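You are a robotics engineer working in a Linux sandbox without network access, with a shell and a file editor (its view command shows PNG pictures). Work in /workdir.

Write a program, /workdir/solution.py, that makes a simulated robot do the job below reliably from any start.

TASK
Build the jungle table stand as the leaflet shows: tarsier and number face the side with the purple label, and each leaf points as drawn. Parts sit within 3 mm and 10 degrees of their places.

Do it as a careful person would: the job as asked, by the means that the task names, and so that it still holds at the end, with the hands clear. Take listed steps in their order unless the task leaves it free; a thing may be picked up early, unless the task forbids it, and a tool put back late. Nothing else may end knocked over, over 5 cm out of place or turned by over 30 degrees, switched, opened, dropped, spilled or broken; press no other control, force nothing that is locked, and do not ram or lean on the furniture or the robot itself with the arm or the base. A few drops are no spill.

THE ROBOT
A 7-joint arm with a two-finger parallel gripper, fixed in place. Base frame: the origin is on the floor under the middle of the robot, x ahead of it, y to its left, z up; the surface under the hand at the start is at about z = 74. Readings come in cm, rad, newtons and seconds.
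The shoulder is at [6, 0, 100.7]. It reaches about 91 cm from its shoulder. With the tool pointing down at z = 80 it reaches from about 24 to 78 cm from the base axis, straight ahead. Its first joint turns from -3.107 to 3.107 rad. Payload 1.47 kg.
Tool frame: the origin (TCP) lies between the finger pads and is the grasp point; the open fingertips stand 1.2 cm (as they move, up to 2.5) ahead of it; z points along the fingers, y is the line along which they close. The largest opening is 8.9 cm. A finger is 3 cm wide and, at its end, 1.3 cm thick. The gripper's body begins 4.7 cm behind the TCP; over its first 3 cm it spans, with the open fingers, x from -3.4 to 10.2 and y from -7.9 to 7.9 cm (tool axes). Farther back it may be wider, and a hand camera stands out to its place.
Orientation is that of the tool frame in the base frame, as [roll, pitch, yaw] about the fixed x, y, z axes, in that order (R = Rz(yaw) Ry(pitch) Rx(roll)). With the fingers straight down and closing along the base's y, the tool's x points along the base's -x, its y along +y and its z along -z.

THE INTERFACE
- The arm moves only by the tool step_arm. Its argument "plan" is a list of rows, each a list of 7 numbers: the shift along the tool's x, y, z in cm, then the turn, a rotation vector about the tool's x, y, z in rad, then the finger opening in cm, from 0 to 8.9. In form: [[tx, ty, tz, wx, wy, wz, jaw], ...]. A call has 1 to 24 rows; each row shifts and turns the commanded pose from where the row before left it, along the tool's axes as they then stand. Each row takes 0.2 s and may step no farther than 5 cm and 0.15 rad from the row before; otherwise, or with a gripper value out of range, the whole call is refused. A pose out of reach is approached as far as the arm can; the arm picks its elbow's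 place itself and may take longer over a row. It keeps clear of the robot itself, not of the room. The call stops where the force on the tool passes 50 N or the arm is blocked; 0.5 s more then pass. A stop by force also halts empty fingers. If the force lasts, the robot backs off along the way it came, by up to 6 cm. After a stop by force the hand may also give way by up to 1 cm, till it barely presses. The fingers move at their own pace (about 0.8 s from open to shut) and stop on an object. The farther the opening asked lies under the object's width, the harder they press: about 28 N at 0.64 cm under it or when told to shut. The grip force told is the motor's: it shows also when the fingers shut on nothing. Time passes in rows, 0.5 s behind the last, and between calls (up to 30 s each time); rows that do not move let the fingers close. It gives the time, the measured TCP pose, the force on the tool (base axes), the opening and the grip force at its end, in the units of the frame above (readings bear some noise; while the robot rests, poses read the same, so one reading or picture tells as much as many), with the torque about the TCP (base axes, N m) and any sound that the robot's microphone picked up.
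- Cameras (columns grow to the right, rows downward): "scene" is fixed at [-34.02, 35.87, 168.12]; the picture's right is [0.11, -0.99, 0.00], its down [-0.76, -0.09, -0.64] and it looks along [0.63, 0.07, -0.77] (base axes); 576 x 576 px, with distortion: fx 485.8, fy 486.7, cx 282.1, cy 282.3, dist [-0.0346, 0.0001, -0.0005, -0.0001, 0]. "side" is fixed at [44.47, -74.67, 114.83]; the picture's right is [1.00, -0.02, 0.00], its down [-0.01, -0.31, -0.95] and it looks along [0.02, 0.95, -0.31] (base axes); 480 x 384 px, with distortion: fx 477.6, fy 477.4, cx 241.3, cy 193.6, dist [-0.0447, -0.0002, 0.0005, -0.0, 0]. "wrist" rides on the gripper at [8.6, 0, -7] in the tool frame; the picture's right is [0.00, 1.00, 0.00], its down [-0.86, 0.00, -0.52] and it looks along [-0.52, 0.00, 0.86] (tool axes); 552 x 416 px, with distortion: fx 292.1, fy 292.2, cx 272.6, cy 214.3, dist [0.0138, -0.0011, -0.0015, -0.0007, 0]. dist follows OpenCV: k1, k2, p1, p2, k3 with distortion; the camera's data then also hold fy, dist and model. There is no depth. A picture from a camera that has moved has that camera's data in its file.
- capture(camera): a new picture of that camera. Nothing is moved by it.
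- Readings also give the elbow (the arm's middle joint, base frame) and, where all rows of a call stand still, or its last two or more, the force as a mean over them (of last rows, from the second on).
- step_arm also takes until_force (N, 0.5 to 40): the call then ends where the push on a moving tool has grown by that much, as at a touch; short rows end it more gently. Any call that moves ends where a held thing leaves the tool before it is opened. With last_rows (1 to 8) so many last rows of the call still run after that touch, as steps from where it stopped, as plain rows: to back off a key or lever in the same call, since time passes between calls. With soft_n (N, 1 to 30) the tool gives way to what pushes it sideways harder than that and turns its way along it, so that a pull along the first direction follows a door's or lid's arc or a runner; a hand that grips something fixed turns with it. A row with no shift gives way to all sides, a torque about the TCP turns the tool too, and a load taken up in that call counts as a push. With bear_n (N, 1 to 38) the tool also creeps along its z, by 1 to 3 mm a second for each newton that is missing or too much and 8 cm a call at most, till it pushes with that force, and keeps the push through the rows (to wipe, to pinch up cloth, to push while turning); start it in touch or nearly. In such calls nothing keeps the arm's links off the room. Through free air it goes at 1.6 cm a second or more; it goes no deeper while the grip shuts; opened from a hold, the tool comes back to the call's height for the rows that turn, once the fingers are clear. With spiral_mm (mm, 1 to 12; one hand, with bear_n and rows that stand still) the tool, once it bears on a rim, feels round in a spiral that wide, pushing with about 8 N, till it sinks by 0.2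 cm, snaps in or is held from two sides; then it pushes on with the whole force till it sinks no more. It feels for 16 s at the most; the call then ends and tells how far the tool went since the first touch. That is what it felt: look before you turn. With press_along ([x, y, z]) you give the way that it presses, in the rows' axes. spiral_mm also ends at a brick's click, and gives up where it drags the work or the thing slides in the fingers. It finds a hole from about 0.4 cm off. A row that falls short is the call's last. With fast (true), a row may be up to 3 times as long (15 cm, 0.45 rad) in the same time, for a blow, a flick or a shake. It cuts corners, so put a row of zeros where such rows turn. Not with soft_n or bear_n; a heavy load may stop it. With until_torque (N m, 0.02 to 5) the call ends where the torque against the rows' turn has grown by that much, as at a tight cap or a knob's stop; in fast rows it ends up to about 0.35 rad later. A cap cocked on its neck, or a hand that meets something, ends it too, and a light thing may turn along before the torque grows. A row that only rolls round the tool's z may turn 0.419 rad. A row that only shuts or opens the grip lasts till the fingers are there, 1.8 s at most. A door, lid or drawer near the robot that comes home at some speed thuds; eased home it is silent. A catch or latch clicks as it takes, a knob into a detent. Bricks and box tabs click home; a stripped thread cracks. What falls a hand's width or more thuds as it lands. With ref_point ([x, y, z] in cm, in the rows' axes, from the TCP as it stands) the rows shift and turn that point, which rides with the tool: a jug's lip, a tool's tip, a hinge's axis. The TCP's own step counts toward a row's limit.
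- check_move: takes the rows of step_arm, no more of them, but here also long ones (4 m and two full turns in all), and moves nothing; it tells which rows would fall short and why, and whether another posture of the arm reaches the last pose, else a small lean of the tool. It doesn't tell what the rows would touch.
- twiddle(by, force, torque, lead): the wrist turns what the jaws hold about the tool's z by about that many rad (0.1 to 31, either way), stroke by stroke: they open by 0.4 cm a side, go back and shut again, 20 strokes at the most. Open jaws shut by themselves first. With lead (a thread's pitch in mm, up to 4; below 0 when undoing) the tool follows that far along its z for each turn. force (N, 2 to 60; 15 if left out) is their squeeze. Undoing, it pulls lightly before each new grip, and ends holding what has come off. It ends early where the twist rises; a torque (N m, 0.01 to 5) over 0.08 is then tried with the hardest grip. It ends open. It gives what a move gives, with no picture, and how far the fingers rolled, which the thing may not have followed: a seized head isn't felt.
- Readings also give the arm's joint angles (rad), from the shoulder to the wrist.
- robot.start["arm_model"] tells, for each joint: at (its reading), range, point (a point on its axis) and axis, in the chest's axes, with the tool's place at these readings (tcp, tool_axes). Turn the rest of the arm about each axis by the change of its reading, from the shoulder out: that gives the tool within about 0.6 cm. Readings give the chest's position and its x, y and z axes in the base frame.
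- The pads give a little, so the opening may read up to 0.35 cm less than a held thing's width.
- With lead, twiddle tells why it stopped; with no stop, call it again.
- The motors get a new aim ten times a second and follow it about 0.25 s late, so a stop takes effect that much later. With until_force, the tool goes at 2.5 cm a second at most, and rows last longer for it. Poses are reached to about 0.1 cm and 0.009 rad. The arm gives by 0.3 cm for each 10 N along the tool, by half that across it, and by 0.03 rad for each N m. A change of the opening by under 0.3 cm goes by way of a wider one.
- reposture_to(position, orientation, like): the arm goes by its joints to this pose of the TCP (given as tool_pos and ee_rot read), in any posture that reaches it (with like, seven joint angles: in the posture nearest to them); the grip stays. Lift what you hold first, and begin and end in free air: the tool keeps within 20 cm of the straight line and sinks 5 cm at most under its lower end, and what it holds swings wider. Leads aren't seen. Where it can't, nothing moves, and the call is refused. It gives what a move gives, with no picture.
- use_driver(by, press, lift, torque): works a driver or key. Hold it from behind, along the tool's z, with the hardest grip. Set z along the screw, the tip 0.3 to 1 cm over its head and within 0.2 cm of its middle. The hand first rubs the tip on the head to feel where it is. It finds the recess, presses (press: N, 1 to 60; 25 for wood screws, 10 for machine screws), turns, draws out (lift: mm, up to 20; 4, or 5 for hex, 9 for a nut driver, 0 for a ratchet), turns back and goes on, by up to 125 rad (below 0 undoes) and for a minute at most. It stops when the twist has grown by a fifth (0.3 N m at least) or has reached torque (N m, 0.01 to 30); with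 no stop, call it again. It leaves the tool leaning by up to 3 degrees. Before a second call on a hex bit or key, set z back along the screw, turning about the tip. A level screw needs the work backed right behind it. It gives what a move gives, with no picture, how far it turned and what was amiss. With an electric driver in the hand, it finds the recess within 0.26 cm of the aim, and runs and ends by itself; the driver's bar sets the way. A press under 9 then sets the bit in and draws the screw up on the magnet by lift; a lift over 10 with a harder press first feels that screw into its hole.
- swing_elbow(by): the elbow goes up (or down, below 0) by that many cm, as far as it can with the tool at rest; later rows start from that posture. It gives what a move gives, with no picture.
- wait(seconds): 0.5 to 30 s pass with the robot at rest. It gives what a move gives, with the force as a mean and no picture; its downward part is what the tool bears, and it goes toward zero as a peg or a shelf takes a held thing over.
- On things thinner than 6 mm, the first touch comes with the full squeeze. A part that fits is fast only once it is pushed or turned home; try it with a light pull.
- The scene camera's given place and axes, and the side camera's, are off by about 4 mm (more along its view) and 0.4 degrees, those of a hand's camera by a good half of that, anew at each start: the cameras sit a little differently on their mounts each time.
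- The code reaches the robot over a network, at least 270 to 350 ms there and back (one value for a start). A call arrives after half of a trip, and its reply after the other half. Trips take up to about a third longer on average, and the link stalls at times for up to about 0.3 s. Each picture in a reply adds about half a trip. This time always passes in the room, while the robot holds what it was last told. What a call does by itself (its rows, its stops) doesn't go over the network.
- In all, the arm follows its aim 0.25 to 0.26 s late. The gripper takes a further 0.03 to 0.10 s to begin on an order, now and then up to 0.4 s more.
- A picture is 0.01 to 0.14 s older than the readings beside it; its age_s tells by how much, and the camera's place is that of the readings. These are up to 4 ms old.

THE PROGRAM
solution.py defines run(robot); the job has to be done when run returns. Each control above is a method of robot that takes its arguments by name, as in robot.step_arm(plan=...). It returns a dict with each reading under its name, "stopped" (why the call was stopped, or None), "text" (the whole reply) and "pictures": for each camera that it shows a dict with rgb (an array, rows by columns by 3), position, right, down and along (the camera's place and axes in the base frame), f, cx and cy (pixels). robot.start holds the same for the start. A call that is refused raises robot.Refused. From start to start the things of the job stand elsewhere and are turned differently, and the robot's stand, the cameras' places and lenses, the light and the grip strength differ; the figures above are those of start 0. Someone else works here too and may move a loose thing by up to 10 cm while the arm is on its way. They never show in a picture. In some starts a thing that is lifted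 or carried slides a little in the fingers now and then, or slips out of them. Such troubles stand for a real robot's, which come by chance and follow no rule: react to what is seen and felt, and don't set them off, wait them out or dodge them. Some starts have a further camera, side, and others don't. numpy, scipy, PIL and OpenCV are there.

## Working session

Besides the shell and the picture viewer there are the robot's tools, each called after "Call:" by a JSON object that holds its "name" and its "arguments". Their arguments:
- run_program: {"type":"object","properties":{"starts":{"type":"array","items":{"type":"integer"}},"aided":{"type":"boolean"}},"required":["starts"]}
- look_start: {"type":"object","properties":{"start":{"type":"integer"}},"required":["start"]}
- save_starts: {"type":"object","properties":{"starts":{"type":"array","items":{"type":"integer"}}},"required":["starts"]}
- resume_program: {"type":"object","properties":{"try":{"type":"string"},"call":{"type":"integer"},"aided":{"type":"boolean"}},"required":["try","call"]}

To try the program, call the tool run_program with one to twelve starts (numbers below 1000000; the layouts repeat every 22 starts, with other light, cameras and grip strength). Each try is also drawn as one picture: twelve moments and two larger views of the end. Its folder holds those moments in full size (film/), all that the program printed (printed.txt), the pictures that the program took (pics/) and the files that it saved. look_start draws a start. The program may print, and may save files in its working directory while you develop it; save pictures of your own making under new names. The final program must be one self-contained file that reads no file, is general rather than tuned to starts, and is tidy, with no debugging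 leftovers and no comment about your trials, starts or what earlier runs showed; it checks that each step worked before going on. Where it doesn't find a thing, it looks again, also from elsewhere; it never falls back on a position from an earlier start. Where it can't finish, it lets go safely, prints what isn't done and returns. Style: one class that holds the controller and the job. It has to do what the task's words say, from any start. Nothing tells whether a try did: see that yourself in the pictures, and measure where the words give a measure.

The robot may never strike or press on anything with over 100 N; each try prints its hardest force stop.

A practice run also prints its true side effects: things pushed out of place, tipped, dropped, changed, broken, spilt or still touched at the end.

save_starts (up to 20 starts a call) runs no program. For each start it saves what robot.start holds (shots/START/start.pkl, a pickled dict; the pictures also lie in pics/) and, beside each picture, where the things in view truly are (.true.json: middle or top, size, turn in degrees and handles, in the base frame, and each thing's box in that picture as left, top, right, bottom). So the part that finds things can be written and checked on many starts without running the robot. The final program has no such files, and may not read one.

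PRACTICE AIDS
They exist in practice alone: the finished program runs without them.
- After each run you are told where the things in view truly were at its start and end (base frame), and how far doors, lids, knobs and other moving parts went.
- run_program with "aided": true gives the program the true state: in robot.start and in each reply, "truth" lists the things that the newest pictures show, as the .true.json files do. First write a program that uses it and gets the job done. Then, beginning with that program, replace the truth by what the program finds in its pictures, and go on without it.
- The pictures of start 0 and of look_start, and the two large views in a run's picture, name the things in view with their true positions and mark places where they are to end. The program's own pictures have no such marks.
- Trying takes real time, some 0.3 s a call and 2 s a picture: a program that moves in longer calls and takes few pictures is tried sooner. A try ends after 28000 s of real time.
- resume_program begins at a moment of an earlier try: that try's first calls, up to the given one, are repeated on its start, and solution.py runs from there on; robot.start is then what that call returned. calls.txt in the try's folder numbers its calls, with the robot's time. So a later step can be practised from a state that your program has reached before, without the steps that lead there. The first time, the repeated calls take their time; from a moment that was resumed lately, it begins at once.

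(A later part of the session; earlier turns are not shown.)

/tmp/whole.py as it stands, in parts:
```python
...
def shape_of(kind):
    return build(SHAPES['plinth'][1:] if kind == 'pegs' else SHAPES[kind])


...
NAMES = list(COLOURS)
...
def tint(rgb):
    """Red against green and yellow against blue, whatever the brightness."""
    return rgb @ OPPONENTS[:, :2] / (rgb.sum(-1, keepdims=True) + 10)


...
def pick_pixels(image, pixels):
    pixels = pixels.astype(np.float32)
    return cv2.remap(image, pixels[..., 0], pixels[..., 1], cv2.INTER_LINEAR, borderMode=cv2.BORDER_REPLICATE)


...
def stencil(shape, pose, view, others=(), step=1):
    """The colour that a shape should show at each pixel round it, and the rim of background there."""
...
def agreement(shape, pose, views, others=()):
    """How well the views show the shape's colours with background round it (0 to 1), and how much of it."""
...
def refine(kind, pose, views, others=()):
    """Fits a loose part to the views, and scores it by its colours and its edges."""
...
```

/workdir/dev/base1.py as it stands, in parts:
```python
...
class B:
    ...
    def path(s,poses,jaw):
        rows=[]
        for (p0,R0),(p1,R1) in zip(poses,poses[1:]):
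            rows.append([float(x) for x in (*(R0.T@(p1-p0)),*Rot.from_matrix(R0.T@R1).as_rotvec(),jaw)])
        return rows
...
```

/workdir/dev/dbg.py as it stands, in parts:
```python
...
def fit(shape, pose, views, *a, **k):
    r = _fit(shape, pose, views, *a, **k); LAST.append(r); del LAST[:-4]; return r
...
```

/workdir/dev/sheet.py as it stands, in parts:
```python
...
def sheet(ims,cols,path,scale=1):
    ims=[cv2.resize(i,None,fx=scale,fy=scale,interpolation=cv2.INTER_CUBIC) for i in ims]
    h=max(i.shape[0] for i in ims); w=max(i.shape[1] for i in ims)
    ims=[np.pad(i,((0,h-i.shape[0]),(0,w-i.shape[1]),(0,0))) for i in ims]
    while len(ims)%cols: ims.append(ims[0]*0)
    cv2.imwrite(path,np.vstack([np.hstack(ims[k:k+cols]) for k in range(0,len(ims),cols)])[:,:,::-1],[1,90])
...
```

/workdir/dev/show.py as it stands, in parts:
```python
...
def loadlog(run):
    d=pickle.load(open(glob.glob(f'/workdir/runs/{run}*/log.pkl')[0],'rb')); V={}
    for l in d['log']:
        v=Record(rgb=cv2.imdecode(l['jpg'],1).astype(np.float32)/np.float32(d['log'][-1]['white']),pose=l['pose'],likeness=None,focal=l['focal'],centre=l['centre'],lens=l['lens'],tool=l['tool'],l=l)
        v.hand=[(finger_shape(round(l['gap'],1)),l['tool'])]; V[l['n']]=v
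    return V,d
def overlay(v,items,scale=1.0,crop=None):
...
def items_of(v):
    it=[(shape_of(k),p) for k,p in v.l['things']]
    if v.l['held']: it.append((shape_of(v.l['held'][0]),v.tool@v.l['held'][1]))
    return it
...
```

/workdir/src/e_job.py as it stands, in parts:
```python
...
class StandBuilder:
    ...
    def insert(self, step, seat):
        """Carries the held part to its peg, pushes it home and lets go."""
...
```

Call:
{"name": "run_program", "arguments": {"starts": [1,2,5,6]}}

```text
start 1: the program ran to its end; ended at 987 s after 424 calls; force stops 0; side effects: none; picture: runs/018_start1/film.png
truly, at the start (base frame, cm): marble plinth middle [40.6, -4.5, 75.8], turned -3.0 degrees; bamboo cane middle [60.5, 37.4, 77.9], turned -93.0 degrees; bamboo cane middle [65.1, -5.9, 77.9], turned 87.0 degrees; bamboo cane middle [54.8, 39.5, 77.9], turned 5.0 degrees; bamboo cane middle [52.2, -20.0, 77.9], turned 137.0 degrees; bamboo cane middle [49.8, -15.0, 77.9], turned -68.0 degrees; bamboo leaf middle [51.2, 24.2, 76.0], turned -117.0 degrees; bamboo leaf middle [42.0, 24.7, 75.9], turned -90.0 degrees; bamboo leaf middle [34.0, 24.7, 75.9], turned -90.0 degrees; leaf crown middle [48.5, 9.0, 77.6], turned -154.0 degrees; number sign middle [69.4, -24.9, 77.8], turned -32.0 degrees; tree stump middle [51.1, -35.0, 76.4], turned 159.0 degrees; tarsier body middle [69.5, -48.0, 76.8], turned -87.0 degrees; tarsier head middle [59.4, -18.6, 76.4], turned -14.0 degrees; tarsier ear middle [71.2, -13.8, 75.5], turned -116.0 degrees; tarsier ear middle [45.6, -19.5, 75.5], turned -5.0 degrees
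truly, at the end (base frame, cm): marble plinth middle [40.6, -4.6, 75.8], turned -3.0 degrees; bamboo cane middle [60.5, 37.4, 77.9], turned -93.0 degrees; bamboo cane middle [32.6, -2.2, 86.5], turned 87.0 degrees; bamboo cane middle [48.6, -3.0, 86.5], turned -3.0 degrees; bamboo cane middle [48.6, -2.9, 80.1], turned 177.0 degrees; bamboo cane middle [32.7, -2.2, 80.1], turned 177.0 degrees; bamboo leaf middle [51.2, 24.2, 76.0], turned -117.0 degrees; bamboo leaf middle [29.4, -2.1, 82.8], turned 177.0 degrees; bamboo leaf middle [51.9, -3.1, 82.8], turned -3.0 degrees; leaf crown middle [48.5, 9.0, 77.6], turned -154.0 degrees; number sign middle [69.4, -24.9, 77.8], turned -32.0 degrees; tree stump middle [40.6, -3.4, 78.1], turned 178.0 degrees; tarsier body middle [40.6, -2.9, 81.4], turned -2.0 degrees; tarsier head middle [40.6, -3.5, 85.2], turned -2.0 degrees; tarsier ear middle [42.0, -3.5, 88.3], turned -3.0 degrees; tarsier ear middle [39.2, -3.4, 88.3], turned -2.0 degrees
-0.94]
[782s p91] gap 0.99 27.7
[789s p92] held [0.03 0.01 0.  ] [-0.2 -0.4  0.1] m0.58 | [ 0.05 -0.    0.03] [-0.7 -0.3  1.4] m0.59 gap 0.99
[789s p92] stand [ 0.1  -0.03  0.07] [ 0.4 -0.1 -0.1] m0.53 m0.57
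[789s p92]   seat [-0.02 -0.03  0.  ] [0. 0. 0.]
[795s p92] press left 0.09 [ 0.05 -0.09] [ 1.1 -0.4  1.4]
[798s p93] check [ 0.05 -0.04  0.23] [0.1 0.1 0.1] m0.64 True True
[798s p93] ===== top right cane
[811s p95] measured cane 0.89 [54.78 39.43 74.05] yaw 6 tilt 0 loose 5
[811s p95] grip w1.0 cost 0.06 [0.   0.   7.84] pitch 0 q [ 0.19  0.77  0.68  1.45 -0.51  1.1  -1.29]
[826s p96] gap 0.99 27.9
[833s p97] held [ 0.05 -0.    0.01] [ 0.2 -0.8 -0. ] m0.68 | [0.1  0.   0.09] [ 0.4 -0.4 -1.7] m0.70 gap 0.99
[833s p97] stand [-0.07  0.02  0.01] [0.1 0.1 0.2] m0.54 m0.50
[833s p97]   seat [ 0.05 -0.04  0.  ] [0.  0.  0.2]
[839s p97] press left 0.07 [0.03 0.01] [ 0.2 -0.6  0.5]
[842s p98] check [ 0.02 -0.04  0.12] [0.2 0.3 0.3] m0.63 True True
[842s p98] ===== back leaf
[854s p100] measured leaf 0.70 [52.73 27.09 74.61] yaw -117 tilt 2 loose 4
[854s p100] grip w2.7 cost 2.74 [0.   0.   2.63] pitch 0 q [ 0.04  0.36  0.49  1.97 -0.21  0.87  0.15]
[872s p101] STOP stopped in row 11: the force on the tool changed by as much as was asked; the commanded pose now lies on the row's line, as far along as the tool got [-1.  -1.   1.5]
back leaf: the fingers met something beside the leaf
[874s p101] ===== back leaf
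[884s p103] measured leaf 0.68 [52.72 27.08 74.6 ] yaw -117 tilt 2 loose 4
back leaf: the leaf cannot be gripped where it is
[890s p103] ===== back leaf
[898s p105] measured leaf 0.87 [52.71 27.09 74.64] yaw -117 tilt 2 loose 4
back leaf: the leaf cannot be gripped where it is
[904s p105] ===== back leaf
[915s p107] measured leaf 0.69 [52.73 27.08 74.65] yaw -117 tilt 2 loose 4
back leaf: the leaf cannot be gripped where it is
[921s p107] ===== back leaf
[931s p109] measured leaf 0.73 [52.72 27.08 74.6 ] yaw -117 tilt 2 loose 4
back leaf: the leaf cannot be gripped where it is
[937s p109] ===== back leaf
[950s p111] measured leaf 0.68 [52.7  27.11 74.58] yaw -117 tilt 2 loose 4
back leaf: the leaf cannot be gripped where it is
[955s p111] ===== back leaf
[962s p113] measured leaf 0.72 [52.72 27.08 74.6 ] yaw -117 tilt 2 loose 4
back leaf: the leaf cannot be gripped where it is
[968s p113] ===== back leaf
[979s p115] measured leaf 0.73 [52.72 27.08 74.58] yaw -117 tilt 2 loose 4
back leaf: the leaf cannot be gripped where it is
[987s p115] END 13 cpu 150

start 2: the program ran to its end; ended at 391 s after 175 calls; force stops 0; side effects: none; picture: runs/018_start2/film.png
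truly, at the start (base frame, cm): marble plinth middle [48.2, 2.1, 75.8], turned -101.0 degrees; bamboo cane middle [52.7, 22.9, 78.4], turned -2.0 degrees; bamboo cane middle [50.2, 27.9, 78.4], turned -154.0 degrees; bamboo cane middle [60.0, 9.8, 77.9], turned -133.0 degrees; bamboo cane middle [61.1, 1.6, 77.9], turned -132.0 degrees; bamboo cane middle [39.6, 27.9, 78.4], turned 33.0 degrees; bamboo leaf middle [65.2, 48.9, 74.6], turned -77.0 degrees; bamboo leaf middle [46.9, 39.0, 75.7], turned -176.0 degrees; bamboo leaf middle [34.2, 37.1, 75.4], turned -44.0 degrees; leaf crown middle [61.3, 25.1, 77.6], turned -123.0 degrees; number sign middle [41.1, -36.2, 78.3], turned -157.0 degrees; tree stump middle [40.5, -49.3, 75.9], turned 168.0 degrees; tarsier body middle [67.2, -10.7, 76.8], turned -142.0 degrees; tarsier head middle [76.3, -9.7, 76.4], turned 160.0 degrees; tarsier ear middle [34.0, -4.4, 75.5], turned 83.0 degrees; tarsier ear middle [65.9, -49.2, 75.5], turned -79.0 degrees
truly, at the end (base frame, cm): marble plinth middle [48.2, 2.1, 75.8], turned -101.0 degrees; bamboo cane middle [52.7, 22.9, 78.4], turned -2.0 degrees; bamboo cane middle [50.2, 27.9, 78.4], turned -154.0 degrees; bamboo cane middle [60.0, 9.8, 77.9], turned -133.0 degrees; bamboo cane middle [61.1, 1.6, 77.9], turned -132.0 degrees; bamboo cane middle [39.6, 27.9, 78.4], turned 33.0 degrees; bamboo leaf middle [65.2, 48.9, 74.6], turned -77.0 degrees; bamboo leaf middle [46.9, 39.0, 75.7], turned -176.0 degrees; bamboo leaf middle [34.2, 37.1, 75.4], turned -44.0 degrees; leaf crown middle [61.3, 25.1, 77.6], turned -123.0 degrees; number sign middle [38.4, -41.6, 75.7], turned 142.0 degrees; tree stump middle [43.2, -35.2, 76.4], turned -148.0 degrees; tarsier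 body middle [67.2, -10.7, 76.8], turned -142.0 degrees; tarsier head middle [76.3, -9.7, 76.4], turned 160.0 degrees; tarsier ear middle [34.0, -4.4, 75.5], turned 83.0 degrees; tarsier ear middle [65.9, -49.2, 75.5], turned -79.0 degrees
    self.move(path[0], *path, path[-1], goal, pace=4.8)
    ~~~~~~~~~^^^^^^^^^^^^^^^^^^^^^^^^^^^^^^^^^^^^^^^^^^
  File "solution.py", line 1116, in move
    stopped = self.follow(poses, pace)
  File "solution.py", line 1112, in follow
    raise RuntimeError(f'the {lost.kind} has left the fingers')
RuntimeError: the stump has left the fingers
Traceback (most recent call last):
  File "solution.py", line 1453, in work
    self.do_step(step)
    ~~~~~~~~~~~~^^^^^^
  File "solution.py", line 1493, in do_step
    s.say('=====', step.name); return super().do_step(step)
                                      ~~~~~~~~~~~~~~~^^^^^^
  File "solution.py", line 1429, in do_step
    self.insert(step, grip.goal)
    ~~~~~~~~~~~^^^^^^^^^^^^^^^^^
  File "solution.py", line 1389, in insert
    found = self.find_seat(step, [view], [(shape_of(step.kind), held.pose)])
  File "solution.py", line 1511, in find_seat
    try: r = super().find_seat(step, views, others)
             ~~~~~~~~~~~~~~~~~^^^^^^^^^^^^^^^^^^^^^
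  File "solution.py", line 1274, in find_seat
    self.track_stand(views, others)
    ~~~~~~~~~~~~~~~~^^^^^^^^^^^^^^^
  File "solution.py", line 1269, in track_stand
    raise RuntimeError('the stand is not where it was')
RuntimeError: the stand is not where it was

During handling of the above exception, another exception occurred:

Traceback (most recent call last):
  File "solution.py", line 1524, in run
    try: s.work()
         ~~~~~~^^
  File "solution.py", line 1457, in work
    self.recover()
    ~~~~~~~~~~~~^^
  File "solution.py", line 1445, in recover
    self.set_down(grip.goal)
    ~~~~~~~~~~~~~^^^^^^^^^^^
  File "solution.py", line 1504, in set_down
    s.say('set down', pose[:3, 3], f'tilt {np.degrees(tilt_of(pose)):.0f}'); return super().set_down(pose)
                                                                                    ~~~~~~~~~~~~~~~~^^^^^^
  File "solution.py", line 1364, in set_down
    self.travel(within_reach(self.holding_at(pose, OVER_PARTS - TABLE)))
    ~~~~~~~~~~~^^^^^^^^^^^^^^^^^^^^^^^^^^^^^^^^^^^^^^^^^^^^^^^^^^^^^^^^^
  File "solution.py", line 1144, in travel
    self.move(path[0], *path, path[-1], goal, pace=4.8)
    ~~~~~~~~~^^^^^^^^^^^^^^^^^^^^^^^^^^^^^^^^^^^^^^^^^^
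  File "solution.py", line 1116, in move
    stopped = self.follow(poses, pace)
  File "solution.py", line 1112, in follow
    raise RuntimeError(f'the {lost.kind} has left the fingers')
RuntimeError: the stump has left the fingers

[391s p47] END 0 cpu 74

start 5: the program ran to its end; ended at 579 s after 215 calls; force stops 0; side effects: none; picture: runs/018_start5/film.png
truly, at the start (base frame, cm): marble plinth middle [38.5, 33.6, 75.8], turned -45.0 degrees; bamboo cane middle [14.3, 54.4, 78.4], turned -179.0 degrees; bamboo cane middle [21.4, 65.7, 78.4], turned 168.0 degrees; bamboo cane middle [53.4, 34.0, 77.9], turned 8.0 degrees; bamboo cane middle [46.3, 49.0, 77.9], turned -83.0 degrees; bamboo cane middle [-1.2, 46.9, 77.9], turned 108.0 degrees; bamboo leaf middle [30.0, 55.0, 75.1], turned -57.0 degrees; bamboo leaf middle [13.5, 74.1, 74.6], turned 56.0 degrees; bamboo leaf middle [6.6, 48.6, 75.9], turned -45.0 degrees; leaf crown middle [20.2, 47.9, 77.6], turned 57.0 degrees; number sign middle [60.0, 3.4, 78.3], turned -76.0 degrees; tree stump middle [33.0, 17.6, 75.9], turned -74.0 degrees; tarsier body middle [82.8, 8.7, 76.8], turned 63.0 degrees; tarsier head middle [70.1, 18.7, 76.9], turned -17.0 degrees; tarsier ear middle [56.4, 22.0, 76.0], turned 127.0 degrees; tarsier ear middle [42.3, 42.4, 75.5], turned 170.0 degrees
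truly, at the end (base frame, cm): marble plinth middle [38.5, 33.6, 75.8], turned -45.0 degrees; bamboo cane middle [14.3, 54.4, 78.4], turned -179.0 degrees; bamboo cane middle [21.4, 65.7, 78.4], turned 168.0 degrees; bamboo cane middle [53.4, 34.0, 77.9], turned 8.0 degrees; bamboo cane middle [46.3, 49.0, 77.9], turned -83.0 degrees; bamboo cane middle [-1.2, 46.9, 77.9], turned 108.0 degrees; bamboo leaf middle [30.0, 55.0, 75.1], turned -57.0 degrees; bamboo leaf middle [13.5, 74.1, 74.6], turned 56.0 degrees; bamboo leaf middle [6.6, 48.6, 75.9], turned -45.0 degrees; leaf crown middle [20.2, 47.9, 77.6], turned 57.0 degrees; number sign middle [60.0, 3.4, 78.3], turned -76.0 degrees; tree stump middle [39.4, 34.4, 78.1], turned -46.0 degrees; tarsier body middle [82.8, 8.7, 76.8], turned 63.0 degrees; tarsier head middle [70.1, 18.7, 76.9], turned -17.0 degrees; tarsier ear middle [56.4, 22.0, 76.0], turned 127.0 degrees; tarsier ear middle [42.3, 42.4, 75.5], turned 170.0 degrees
6s p36] STOP stopped in row 10: the force on the tool changed by as much as was asked; the commanded pose now lies on the row's line, as far along as the tool got [-0.4  0.4  0.5]
stump: the fingers met something beside the stump
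[268s p36] ===== stump
[277s p38] measured stump 0.74 [59.18 -9.98 73.61] yaw -30 tilt 0 loose 17
[277s p38] grip w1.0 cost 0.70 [-0.    0.    4.99] pitch 0 q [-0.19  0.41  0.    1.86  0.    0.87  0.  ]
[290s p39] STOP stopped in row 10: the force on the tool changed by as much as was asked; the commanded pose now lies on the row's line, as far along as the tool got [-0.2  0.4 -0.5]
stump: the fingers met something beside the stump
[291s p39] ===== stump
[304s p41] measured stump 0.73 [59.23 -9.98 73.58] yaw -29 tilt 0 loose 17
[304s p41] grip w4.4 cost 4.56 [-0.    0.    3.33] pitch 0 q [-0.2   0.41  0.02  1.86 -0.01  0.87  0.  ]
[322s p42] gap 4.34 23.2
[330s p43] held [-0.03 -0.04  0.01] [0.1 0.4 0.3] m0.51 | [-0.03 -0.03  0.02] [0.1 0.5 0.8] m0.51 gap 4.34
[330s p43] stand [ 0.01 -0.01 -0.01] [ 0.  -0.1  0. ] m0.54
[335s p43] press left -0.41 [0.01 0.02] [ 0.7 -0.1 -0.2]
[338s p44] check [-0.    0.03 -0.42] [-0.   0.2 -0.5] m0.58 True True
[338s p44] ===== left flower
[352s p46] measured flower 0.80 [25.18 29.37 73.56] yaw 55 tilt 0 loose 16
[352s p46] grip w2.8 cost 0.33 [0.   0.   3.67] pitch 0 q [ 0.53 -0.17  0.46  2.5   0.11  0.79 -0.09]
[366s p47] gap 2.77 23.8
[372s p48] held [-0.02 -0.02  0.01] [ 0.2 -0.3 -0. ] m0.75 | [ 0.02 -0.01  0.05] [ 0.4 -0.5  0.2] m0.75 gap 2.77
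[372s p48] stand [ 0.06  0.07 -0.29] [ 0.2 -0.2 -0. ] m0.42
[378s p48] press left -0.39 [0.01 0.07] [-0.8 -0.4  1.7]
[381s p49] check [-0.03 -0.02 -0.39] [ 0.5 -0.4 -0.4] m0.84 True True
[381s p49] ===== right flower
[392s p51] measured flower 0.63 [35.14 10.17 73.57] yaw 25 tilt 0 loose 15
[392s p51] grip w2.8 cost 0.33 [0.   0.   3.67] pitch 0 q [ 0.47 -0.4  -0.04  2.73 -0.03  0.81 -1.46]
[408s p52] gap 2.79 23.8
[414s p53] held [-0.02  0.01  0.01] [ 0.5 -0.2  0.2] m0.70 | [0.02 0.03 0.05] [ 1.1 -0.3  0.2] m0.71 gap 2.79
[414s p53] stand [-0.07  0.   -0.34] [ 0.2  0.2 -0.3] m0.50
[418s p53] press left -0.43 [ 0.02 -0.02] [-0.3 -0.2  0.6]
[421s p54] check [ 0.03 -0.01 -0.4 ] [0.3 0.3 0. ] m0.81 True True
[421s p54] ===== body
body: the body is not where it was
[449s p56] ===== body
body: the body is not where it was
[494s p60] ===== body
body: the body is not where it was
[535s p64] ===== body
body: the body is not where it was
[579s p68] END 3 cpu 151

start 6: the program ran to its end; ended at 470 s after 206 calls; force stops 0; side effects: none; picture: runs/018_start6/film.png
truly, at the start (base frame, cm): marble plinth middle [38.9, 36.3, 75.8], turned -55.0 degrees; bamboo cane middle [12.2, 61.9, 78.4], turned 97.0 degrees; bamboo cane middle [40.5, 53.6, 77.9], turned -152.0 degrees; bamboo cane middle [24.4, 26.7, 77.9], turned -33.0 degrees; bamboo cane middle [51.3, 39.7, 77.9], turned -159.0 degrees; bamboo cane middle [19.4, 60.0, 78.4], turned -87.0 degrees; bamboo leaf middle [13.1, 71.2, 75.0], turned -60.0 degrees; bamboo leaf middle [12.2, 54.2, 75.9], turned -45.0 degrees; bamboo leaf middle [6.6, 48.6, 75.9], turned -45.0 degrees; leaf crown middle [22.5, 45.3, 77.6], turned -131.0 degrees; number sign middle [77.8, 26.2, 77.8], turned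 78.0 degrees; tree stump middle [78.1, -2.8, 75.9], turned 154.0 degrees; tarsier body middle [61.6, 7.5, 77.3], turned -36.0 degrees; tarsier head middle [69.7, 45.2, 76.4], turned 32.0 degrees; tarsier ear middle [58.4, 54.5, 75.5], turned -167.0 degrees; tarsier ear middle [60.5, 22.1, 76.0], turned 176.0 degrees
truly, at the end (base frame, cm): marble plinth middle [38.9, 36.3, 75.8], turned -55.0 degrees; bamboo cane middle [12.2, 61.9, 78.4], turned 97.0 degrees; bamboo cane middle [40.5, 53.6, 77.9], turned -152.0 degrees; bamboo cane middle [24.4, 26.7, 77.9], turned -33.0 degrees; bamboo cane middle [51.3, 39.7, 77.9], turned -159.0 degrees; bamboo cane middle [19.4, 60.0, 78.4], turned -87.0 degrees; bamboo leaf middle [13.1, 71.2, 75.0], turned -60.0 degrees; bamboo leaf middle [12.2, 54.2, 75.9], turned -45.0 degrees; bamboo leaf middle [6.6, 48.6, 75.9], turned -45.0 degrees; leaf crown middle [22.5, 45.3, 77.6], turned -131.0 degrees; number sign middle [77.8, 26.2, 77.8], turned 78.0 degrees; tree stump middle [39.8, 37.0, 78.1], turned -145.0 degrees; tarsier body middle [40.2, 37.3, 81.4], turned -55.0 degrees; tarsier head middle [69.7, 45.2, 76.4], turned 32.0 degrees; tarsier ear middle [58.4, 54.5, 75.5], turned -167.0 degrees; tarsier ear middle [60.5, 22.1, 76.0], turned 176.0 degrees
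35] stand [ 0.03 -0.01  0.12] [ 0.2  0.  -0. ] m0.50
[256s p35] press left 0.15 [ 0.   -0.04] [-0.1 -1.   0.3]
[259s p36] check [ 0.01 -0.02  0.07] [ 0.3 -0.2  0.5] m0.86 True True
[259s p36] ===== right flower
[271s p38] measured flower 0.84 [52.32 10.8  74.6 ] yaw -8 tilt 1 loose 15
[271s p38] grip w2.8 cost 0.21 [0.   0.   3.67] pitch 0 q [-0.12  0.19  0.38  2.18 -0.1   0.79 -1.46]
[286s p39] gap 2.75 27.7
[294s p40] held [ 0.03 -0.03  0.01] [-0.1 -0.7 -0.1] m0.68 | [ 0.11 -0.02  0.08] [ 0.  -1.1 -0.3] m0.70 gap 2.75
[294s p40] stand [-0.04 -0.01  0.14] [0.2 0.  0.1] m0.54
[300s p40] press left 0.14 [ 0.05 -0.02] [ 0.2 -0.2  1.2]
[302s p41] check [ 0.05 -0.03  0.11] [0.3 0.2 1. ] m0.80 True True
[302s p41] ===== body
[315s p43] measured body 0.79 [61.23  7.13 74.66] yaw -36 tilt 0 loose 14
[315s p43] grip w1.0 cost 0.10 [-0.    0.    6.79] pitch 0 q [-0.18  0.43  0.39  1.8  -0.2   0.95 -1.42]
[327s p44] gap 1.0 28.0
[333s p45] held [0.05 0.03 0.01] [ 0.6 -0.   0.4] m0.59 | [0.05 0.05 0.03] [ 0.8 -0.1  0.4] m0.60 gap 1.0
[333s p45] stand [ 0.03 -0.05  0.09] [-0. -0.  0.] m0.51 m0.65
[333s p45]   seat [-0.01 -0.03  0.  ] [ 0.   0.  -0.3]
[338s p45] press left 0.18 [ 0.07 -0.01] [ 0.8 -0.4  1. ]
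[341s p46] check [-0.02  0.06  0.26] [ 0.5  0.  -0.4] m0.67 True False
[354s p48] check [-0.   -0.02  0.19] [-0.2  0.1  0.1] m0.55 True True
[354s p48] ===== head
[373s p50] measured head 0.70 [69.62 45.23 74.14] yaw 32 tilt 0 loose 13
head: the head cannot be gripped where it is
[376s p50] ===== head
[383s p52] measured head 0.74 [69.59 45.28 74.16] yaw 32 tilt 0 loose 13
head: the head cannot be gripped where it is
[386s p52] ===== head
[398s p54] measured head 0.71 [69.6  45.25 74.14] yaw 32 tilt 0 loose 13
head: the head cannot be gripped where it is
[402s p54] ===== head
[412s p56] measured head 0.69 [69.59 45.25 74.11] yaw 32 tilt 0 loose 13
head: the head cannot be gripped where it is
[416s p56] ===== head
[426s p58] measured head 0.70 [69.58 45.28 74.08] yaw 32 tilt 0 loose 13
head: the head cannot be gripped where it is
[430s p58] ===== head
[440s p60] measured head 0.69 [69.58 45.26 74.1 ] yaw 32 tilt 1 loose 13
head: the head cannot be gripped where it is
[443s p60] ===== head
[453s p62] measured head 0.69 [69.6  45.27 74.11] yaw 32 tilt 0 loose 13
head: the head cannot be gripped where it is
[458s p62] ===== head
[464s p64] measured head 0.76 [69.58 45.27 74.15] yaw 32 tilt 0 loose 13
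head: the head cannot be gripped where it is
[470s p64] END 4 cpu 79
```

```bash
cd /workdir && grep -E "mount|press|check|=====" runs/018_start1/printed.txt | cut -c1-110 | head -48; head -32 runs/018_start2/printed.txt | cut -c1-220; head -12 runs/018_start5/printed.txt | cut -c1-200;  head -1 runs/018_start6/printed.txt
```

```text
[130s p24] mount [0.02 0.01 0.03] [-0.   0.1  0.1] plinth [40.56 -4.58 74.05] -2.7
[130s p24] ===== stump
[202s p28] press left 0.11 [0.06 0.06] [-1.5  0.2  1.2]
[204s p29] check [0.04 0.   0.06] [-0.3  0.   0.1] m0.70 True True
[204s p29] ===== left flower
[245s p33] press left 0.04 [0.03 0.01] [0.2 0.  0.4]
[248s p34] check [ 0.04 -0.03  0.  ] [ 0.1 -0.1  0.1] m0.81 True True
[248s p34] ===== right flower
[298s p37] ===== right flower
[336s p41] press left 0.09 [ 0.02 -0.04] [-0.7  0.5  0.5]
[339s p42] check [-0.05  0.03  0.05] [-0.1 -0.2  0.9] m0.84 True True
[339s p42] ===== body
[378s p45] ===== body
[417s p49] press left 1.32 [ 0.11 -0.05] [-0.6 -0.1  0.6]
[425s p50] press left 0.13 [0.04 0.01] [0.  0.5 0.2]
[428s p51] check [0.02 0.01 0.2 ] [0.7 0.3 0.3] m0.68 True True
[428s p51] ===== head
[468s p55] press left 0.13 [ 0.08 -0.05] [-0.2  0.1  0.6]
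[471s p56] check [ 0.05 -0.06  0.13] [ 0.  -0.6  0. ] m0.68 True True
[471s p56] ===== left ear
[513s p60] press left 0.11 [0.03 0.03] [-1.3  0.6  0.9]
[516s p61] check [ 0.02 -0.06  0.29] [ 0.8 -0.6 -0. ] m0.71 True False
[526s p63] check [-0.01 -0.11  0.09] [-0.2 -0.   2.2] m0.65 True True
[526s p63] ===== right ear
[569s p67] press left 0.12 [ 0.05 -0.05] [1.  0.9 1. ]
[572s p68] check [ 0.03 -0.05  0.21] [ 0.6  0.1 -0.3] m0.76 True True
[572s p68] ===== low left cane
[619s p72] press left 0.10 [ 0.04 -0.06] [ 0.1  0.4 -0.2]
[622s p73] check [ 0.   -0.04  0.12] [0.  0.  0.4] m0.70 True True
[622s p73] ===== low right cane
[659s p77] press left 0.06 [ 0.11 -0.01] [0.9 0.6 1.2]
[662s p78] check [ 0.04 -0.02  0.11] [0.1 0.2 0.7] m0.76 True True
[662s p78] ===== left leaf
[708s p82] press left 0.06 [0.03 0.06] [ 0.5 -0.1  0.3]
[711s p83] check [-0.02  0.07  0.07] [0.2 2.4 0.2] m0.57 True True
[711s p83] ===== right leaf
[756s p87] press left 0.09 [0.07 0.02] [-0.1 -0.1  1.5]
[759s p88] check [0.02 0.02 0.01] [0.3 1.1 0.2] m0.67 True True
[759s p88] ===== middle left cane
[795s p92] press left 0.09 [ 0.05 -0.09] [ 1.1 -0.4  1.4]
[798s p93] check [ 0.05 -0.04  0.23] [0.1 0.1 0.1] m0.64 True True
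[798s p93] ===== top right cane
[839s p97] press left 0.07 [0.03 0.01] [ 0.2 -0.6  0.5]
[842s p98] check [ 0.02 -0.04  0.12] [0.2 0.3 0.3] m0.63 True True
[842s p98] ===== back leaf
[874s p101] ===== back leaf
[890s p103] ===== back leaf
[904s p105] ===== back leaf
[123s p24] mount [0.12 0.35 0.07] [ 0.2  0.  -0. ] plinth [48.2   2.08 74.5 ] -101.0
[123s p24] parts leaf0.81@64,52 leaf0.78@50,38 head0.75@76,-10 sign0.75@41,-36 cane0.71@61,2 cane0.70@60,10 body0.69@66,-10 flower0.69@50,-24 cane0.68@50,28 ear0.67@66,-49 stump0.66@40,-49 ear0.65@34,-4 cane0.65@39,28 cr
[123s p24] ===== stump
[168s p26] measured stump 0.56 [ 40.53 -49.25  74.53] yaw -9 tilt 1 loose 17
[168s p26] grip w1.0 cost 0.21 [ 0.   -0.    4.99] pitch 0 q [-0.74  0.54 -0.24  1.64  0.15  0.98 -1.64]
[187s p27] gap 0.98 28.2
[195s p28] held [-0.01  0.03 -0.  ] [ 0.5 -0.2 -0.1] m0.49 | [-0.01  0.08 -0.05] [ 1.  -0.6 -1. ] m0.50 gap 0.98
[195s p28] stand [-0.02 -0.04  0.01] [-0.1 -0.1 -0. ] m0.42
[201s p28] press left 0.49 [ 0.01 -0.02] [-0.1  0.2  0.9]
[202s p29] held [ 0.01 -0.03 -0.  ] [-0.3 -0.1  0.1] m0.53 | [ 0.02 -0.03 -0.01] [-0.6 -0.6 -1.1] m0.52 gap 0.98
[202s p29] stand [-0.05 -0.04  0.24] [-0.1  0.1  0.1] m0.31
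[208s p29] press left 0.51 [ 0.02 -0.09] [-0.5 -0.3  0.3]
[209s p30] held [ 0.   -0.02  0.  ] [-0.5 -0.1  0. ] m0.53 | [ 0.   -0.06  0.04] [-0.9 -0.2  0.9] m0.52 gap 0.98
[209s p30] stand [-0.04 -0.02  0.21] [-0.   0.1  0. ] m0.28
[216s p30] press left 0.47 [ 0.08 -0.26] [ 3.  -1.   0.3]
[217s p31] held [-0.05 -0.11  0.02] [-1.7  0.  -0. ] m0.35 | [-0.05 -0.23 -0.  ] [-4.8  0.7 -0.5] m0.55 gap 0.98
[217s p31] stand [ 0.03 -0.02  0.2 ] [-0.1  0.1  0. ] m0.25
stump: the stand is not where it was
[220s p31] set down [ 34. -48.  74.] tilt 0
[229s p31] STOP stopped in row 8: the force on the tool changed by as much as was asked; the commanded pose now lies on the row's line, as far along as the tool got [-1.2  0.   0.3]
[232s p31] ===== stump
[245s p33] measured stump 0.67 [ 34.03 -47.91  74.52] yaw 31 tilt 0 loose 17
[245s p33] grip w1.0 cost 0.13 [ 0.   -0.    4.99] pitch 0 q [-0.81  0.47 -0.27  1.78  0.15  0.92 -0.09]
[256s p34] gap 1.0 28.1
[264s p35] held [-0.01 -0.03 -0.  ] [ 0.4 -0.1  0.1] m0.52 | [-0.   -0.01 -0.03] [ 0.6 -0.4  0.3] m0.52 gap 1.0
[264s p35] stand [ 0.05 -0.02  0.22] [-0.1  0.1 -0. ] m0.26
[270s p35] press left 0.49 [ 0.04 -0.13] [1.7 2.  0.9]
[272s p36] held [ 0.06 -0.04  0.  ] [-0.8 -0.5  0.1] m0.48 | [ 0.09 -0.11  0.05] [-1.5 -1.7  0.6] m0.51 gap 1.0
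[272s p36] stand [0.   0.02 0.24] [-0.1  0.1  0. ] m0.26
[277s p36] press left 0.51 [ 0.05 -0.06] [0.1 0.  0.6]
[278s p37] held [-0.03 -0.01  0.  ] [-0.1 -0.2 -0.1] m0.55 | [-0.02 -0.02  0.02] [-0.2 -0.7 -1.8] m0.52 gap 1.0
[278s p37] stand [-0.07 -0.    0.22] [-0.1  0.1 -0. ] m0.23
[122s p24] mount [-0.22 -0.1  -0.11] [ 0.2  0.1 -0. ] plinth [38.55 33.53 73.56] -45.1
[122s p24] parts leaf0.92@12,71 leaf0.88@28,58 cane0.87@46,49 ear0.86@57,22 ear0.85@42,43 cane0.85@54,34 leaf0.85@4,51 sign0.84@60,3 body0.84@84,8 head0.79@71,19 stump0.78@33,18 cane0.77@21,66 crown0.
[122s p24] ===== stump
[167s p26] measured stump 0.79 [32.98 17.55 73.58] yaw 17 tilt 0 loose 17
[167s p26] grip w1.0 cost 0.13 [0.   0.   4.99] pitch 0 q [ 0.84 -0.26 -0.27  2.69 -0.11  0.71  0.08]
[178s p27] STOP stopped in row 10: the force on the tool changed by as much as was asked; the commanded pose now lies on the row's line, as far along as the tool got [0.7 0.8 0.4]
stump: the fingers met something beside the stump
[179s p27] ===== stump
[188s p29] measured stump 0.73 [33.11 17.69 73.58] yaw 16 tilt 0 loose 17
[188s p29] grip w1.0 cost 1.07 [-0.    0.    4.99] pitch 0 q [ 1.08 -0.34 -0.5   2.73 -0.24  0.73 -1.35]
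[199s p30] STOP stopped in row 10: the force on the tool changed by as much as was asked; the commanded pose now lies on the row's line, as far along as the tool got [-0.3 -0.6  0.6]
stump: the fingers met something beside the stump
[124s p24] mount [0.1  0.33 0.11] [ 0.2 -0.  -0.1] plinth [38.87 36.4  74.12] -54.8
```

```bash
cd /workdir && tail -n +33 runs/018_start2/printed.txt | head -24 | cut -c1-200; cd dev; cat > /tmp/q.py <<'EOF'
import sys; sys.path.insert(0,'/workdir/dev')
from show import *
ims=[]
for run,ns in (('018_start1',(99,100,101)),('018_start6',(49,50)),('018_start5',(55,))):
    V,d=loadlog(run); ims+=[overlay(V[n],items_of(V[n])) for n in ns]
sheet(ims,3,'/workdir/v/a.jpg')
EOF
python3 /tmp/q.py
```

```text
stump: the stand is not where it was
[281s p37] set down [ 34. -47.  74.] tilt 0
[290s p37] STOP stopped in row 6: the force on the tool changed by as much as was asked; the commanded pose now lies on the row's line, as far along as the tool got [-1.5 -0.3 -0.5]
[292s p37] ===== stump
[301s p39] measured stump 0.66 [ 34.2  -46.82  74.54] yaw 29 tilt 1 loose 17
[301s p39] grip w1.0 cost 0.13 [ 0.   -0.    4.99] pitch 0 q [-0.93  0.39 -0.08  1.88  0.04  0.87 -1.57]
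[315s p40] gap 0.98 27.9
[323s p41] held [-0.   -0.09 -0.  ] [ 0.5 -0.   0.1] m0.41 | [-0.01  0.07 -0.32] [ 0.6 -0.3 -0.1] m0.55 gap 0.98
[323s p41] stand [-0.01 -0.02  0.25] [-0.1  0.1 -0. ] m0.27
[328s p41] press left 0.45 [ 0.07 -0.12] [-1.3  0.2  1.1]
[329s p42] held [ 0.01  0.   -0.  ] [ 0.  -0.1  0.1] m0.53 | [ 0.01  0.   -0.  ] [-0.  -0.2  0.3] m0.53 gap 0.98
[329s p42] stand [0.02 0.01 0.24] [-0.1  0.1 -0. ] m0.29
[336s p42] press left 0.45 [ 0.12 -0.11] [0.8 0.  1.1]
[338s p43] held [0.02 0.03 0.  ] [ 0. -0.  0.] m0.53 | [0.02 0.02 0.01] [ 0.1 -0.2  0.1] m0.53 gap 0.98
[338s p43] stand [-0.04 -0.04  0.19] [-0.1  0.1  0. ] m0.23
stump: the stand is not where it was
[340s p43] set down [ 35. -48.  74.] tilt 0
[349s p43] STOP stopped in row 5: the force on the tool changed by as much as was asked; the commanded pose now lies on the row's line, as far along as the tool got [-0.3  0.6  1.2]
[352s p43] ===== stump
[360s p45] measured stump 0.63 [ 34.96 -48.05  74.54] yaw 30 tilt 1 loose 17
[360s p45] grip w1.0 cost 0.13 [ 0.   -0.    4.99] pitch 0 q [-0.92  0.43 -0.1   1.82  0.05  0.9  -1.58]
[377s p46] gap 1.0 27.8
[385s p47] held [-0.02 -0.   -0.  ] [ 0.1 -0.   0.2] m0.54 | [-0.03  0.01 -0.02] [ 0.2 -0.1  1. ] m0.55 gap 1.0
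[385s p47] stand [-0.02 -0.01  0.21] [-0.1  0.1 -0. ] m0.25
```

View /workdir/v/a.jpg

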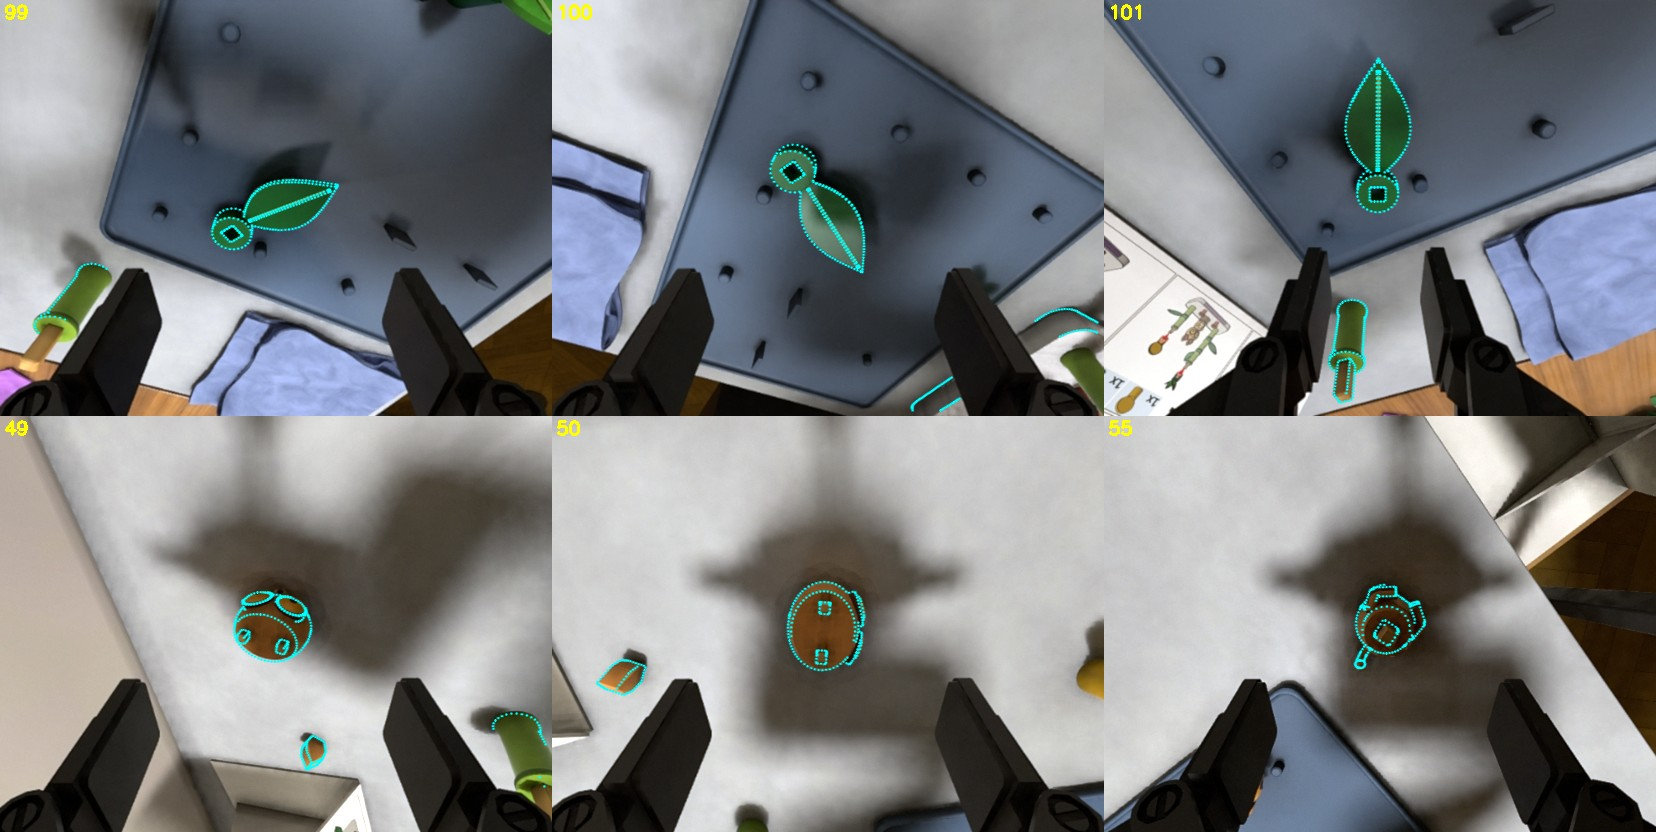

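```bash
cd /workdir && sed -n 57,62p runs/018_start2/printed.txt | cut -c1-300; tail -5 runs/018_start2/calls.txt; cd dev; cat > /tmp/q.py <<'EOF'
import sys; sys.path.insert(0,'/workdir/dev')
from show import *
np.set_printoptions(precision=2,suppress=True)
for run,ns,kind in (('018_start5',(55,56),'body'),('017',(47,48),'body'),('018_start6',(49,50),'head'),('018_start2',(25,26),'stump'),('017',(25,26),'stump'),('018_start5',(25,26),'stump')):
    V,d=loadlog(run); vs=[V[n] for n in ns]
    pose=[p for k,p in vs[0].l['things'] if k==kind][0]; sh=shape_of(kind)
    r=refine(kind,pose,vs); f=fit(sh,r.pose,vs,[.1]*6,reaches=(2,2)); a=agreement(sh,r.pose,vs)
    print(run,kind,'score',round(r.score,2),'match',round(f.match,2),'inside',round(a.inside,2),'rim',round((a.score/a.inside-.4)/.6,2),'white',vs[0].l['white'])
    for v in vs:
        px,lab=stencil(sh,r.pose,v,v.hand); rgb=pick_pixels(v.rgb,px)
        print('   ',*[f'{(NAMES+["rim"])[c]} {np.median(tint(rgb[lab==c]),0)} {np.median(rgb[lab==c].sum(1)):.0f};' for c in np.unique(lab[lab>=0])])
V,d=loadlog('018_start5'); v=V[55]; rgb=cv2.GaussianBlur(v.rgb,(0,0),2)[20:250,100:450].reshape(-1,3); s=rgb.sum(1)
for lo in range(60,600,50):
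    m=(s>lo)&(s<lo+50)
    if m.sum()>30: print(lo,np.median(tint(rgb[m]),0),m.sum())
EOF
python3 /tmp/q.py
```

```text
stump: the stand is not where it was
[387s p47] set down [ 34. -48.  74.] tilt 0
[391s p47] STOP stopped in row 16: the held thing left the tool; the commanded pose is now the measured one [-1.5 -0.9  0.5]
Traceback (most recent call last):
  File "solution.py", line 1453, in work
    self.do_step(step)
171 383.7 s step_arm
172 385.0 s step_arm
173 385.3 s capture
174 387.2 s step_arm
175 391.3 s step_arm
018_start5 body score 0.45 match 0.52 inside 0.74 rim 0.57 white [1.11 1.03 0.85]
    wood [0.17 0.29] 66; red [0.36 0.36] 36; fur [0.26 0.33] 51; cream [0.14 0.24] 73; rim [0.08 0.14] 49;
    wood [0.16 0.27] 81; red [0.24 0.29] 45; fur [0.2 0.3] 84; rim [0.04 0.07] 82;
017 body score 0.59 match 0.55 inside 0.86 rim 0.68 white [1.11 1.02 0.87]
    wood [0.15 0.26] 82; fur [0.23 0.3 ] 73; cream [0.12 0.19] 93; rim [0.06 0.1 ] 67;
    wood [0.14 0.25] 113; red [0.26 0.22] 60; fur [0.19 0.27] 118; cream [0.06 0.12] 260; rim [0.04 0.07] 92;
018_start6 head score 0.7 match 0.59 inside 0.92 rim 0.76 white [1.11 1.03 0.86]
    wood [0.16 0.27] 103; fur [0.2  0.29] 117; dark [0.28 0.33] 43; iris [0.18 0.34] 127; rim [0.02 0.02] 216;
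    wood [0.13 0.23] 138; fur [0.2  0.28] 125; dark [0.26 0.29] 46; iris [0.13 0.21] 152; rim [0.05 0.07] 110;
018_start2 stump score 0.56 match 0.55 inside 0.69 rim 0.9 white [1.1  1.02 0.87]
    wood [0.12 0.2 ] 149; bark [0.07 0.06] 191; rim [0.01 0.02] 163;
    wood [0.16 0.27] 80; bark [0.2  0.23] 46; rim [0.02 0.02] 120;
017 stump score 0.71 match 0.64 inside 0.76 rim 0.98 white [1.11 1.02 0.87]
    wood [0.14 0.24] 99; bark [0.1  0.11] 83; rim [-0.02 -0.04] 95;
    wood [0.15 0.26] 111; bark [0.24 0.26] 45; rim [-0.01 -0.04] 58;
018_start5 stump score 0.77 match 0.61 inside 0.91 rim 0.89 white [1.11 1.03 0.85]
    wood [0.14 0.24] 98; bark [0.18 0.21] 54; rim [0.01 0.02] 121;
    wood [0.13 0.23] 85; bark [0.11 0.13] 79; rim [0.02 0.03] 122;
60 [0.06 0.1 ] 15236
110 [0.02 0.03] 5762
160 [0.01 0.01] 5996
210 [0.   0.01] 7985
260 [0. 0.] 8764
310 [ 0. -0.] 28024
360 [0.   0.01] 4466
410 [0.01 0.01] 46
```

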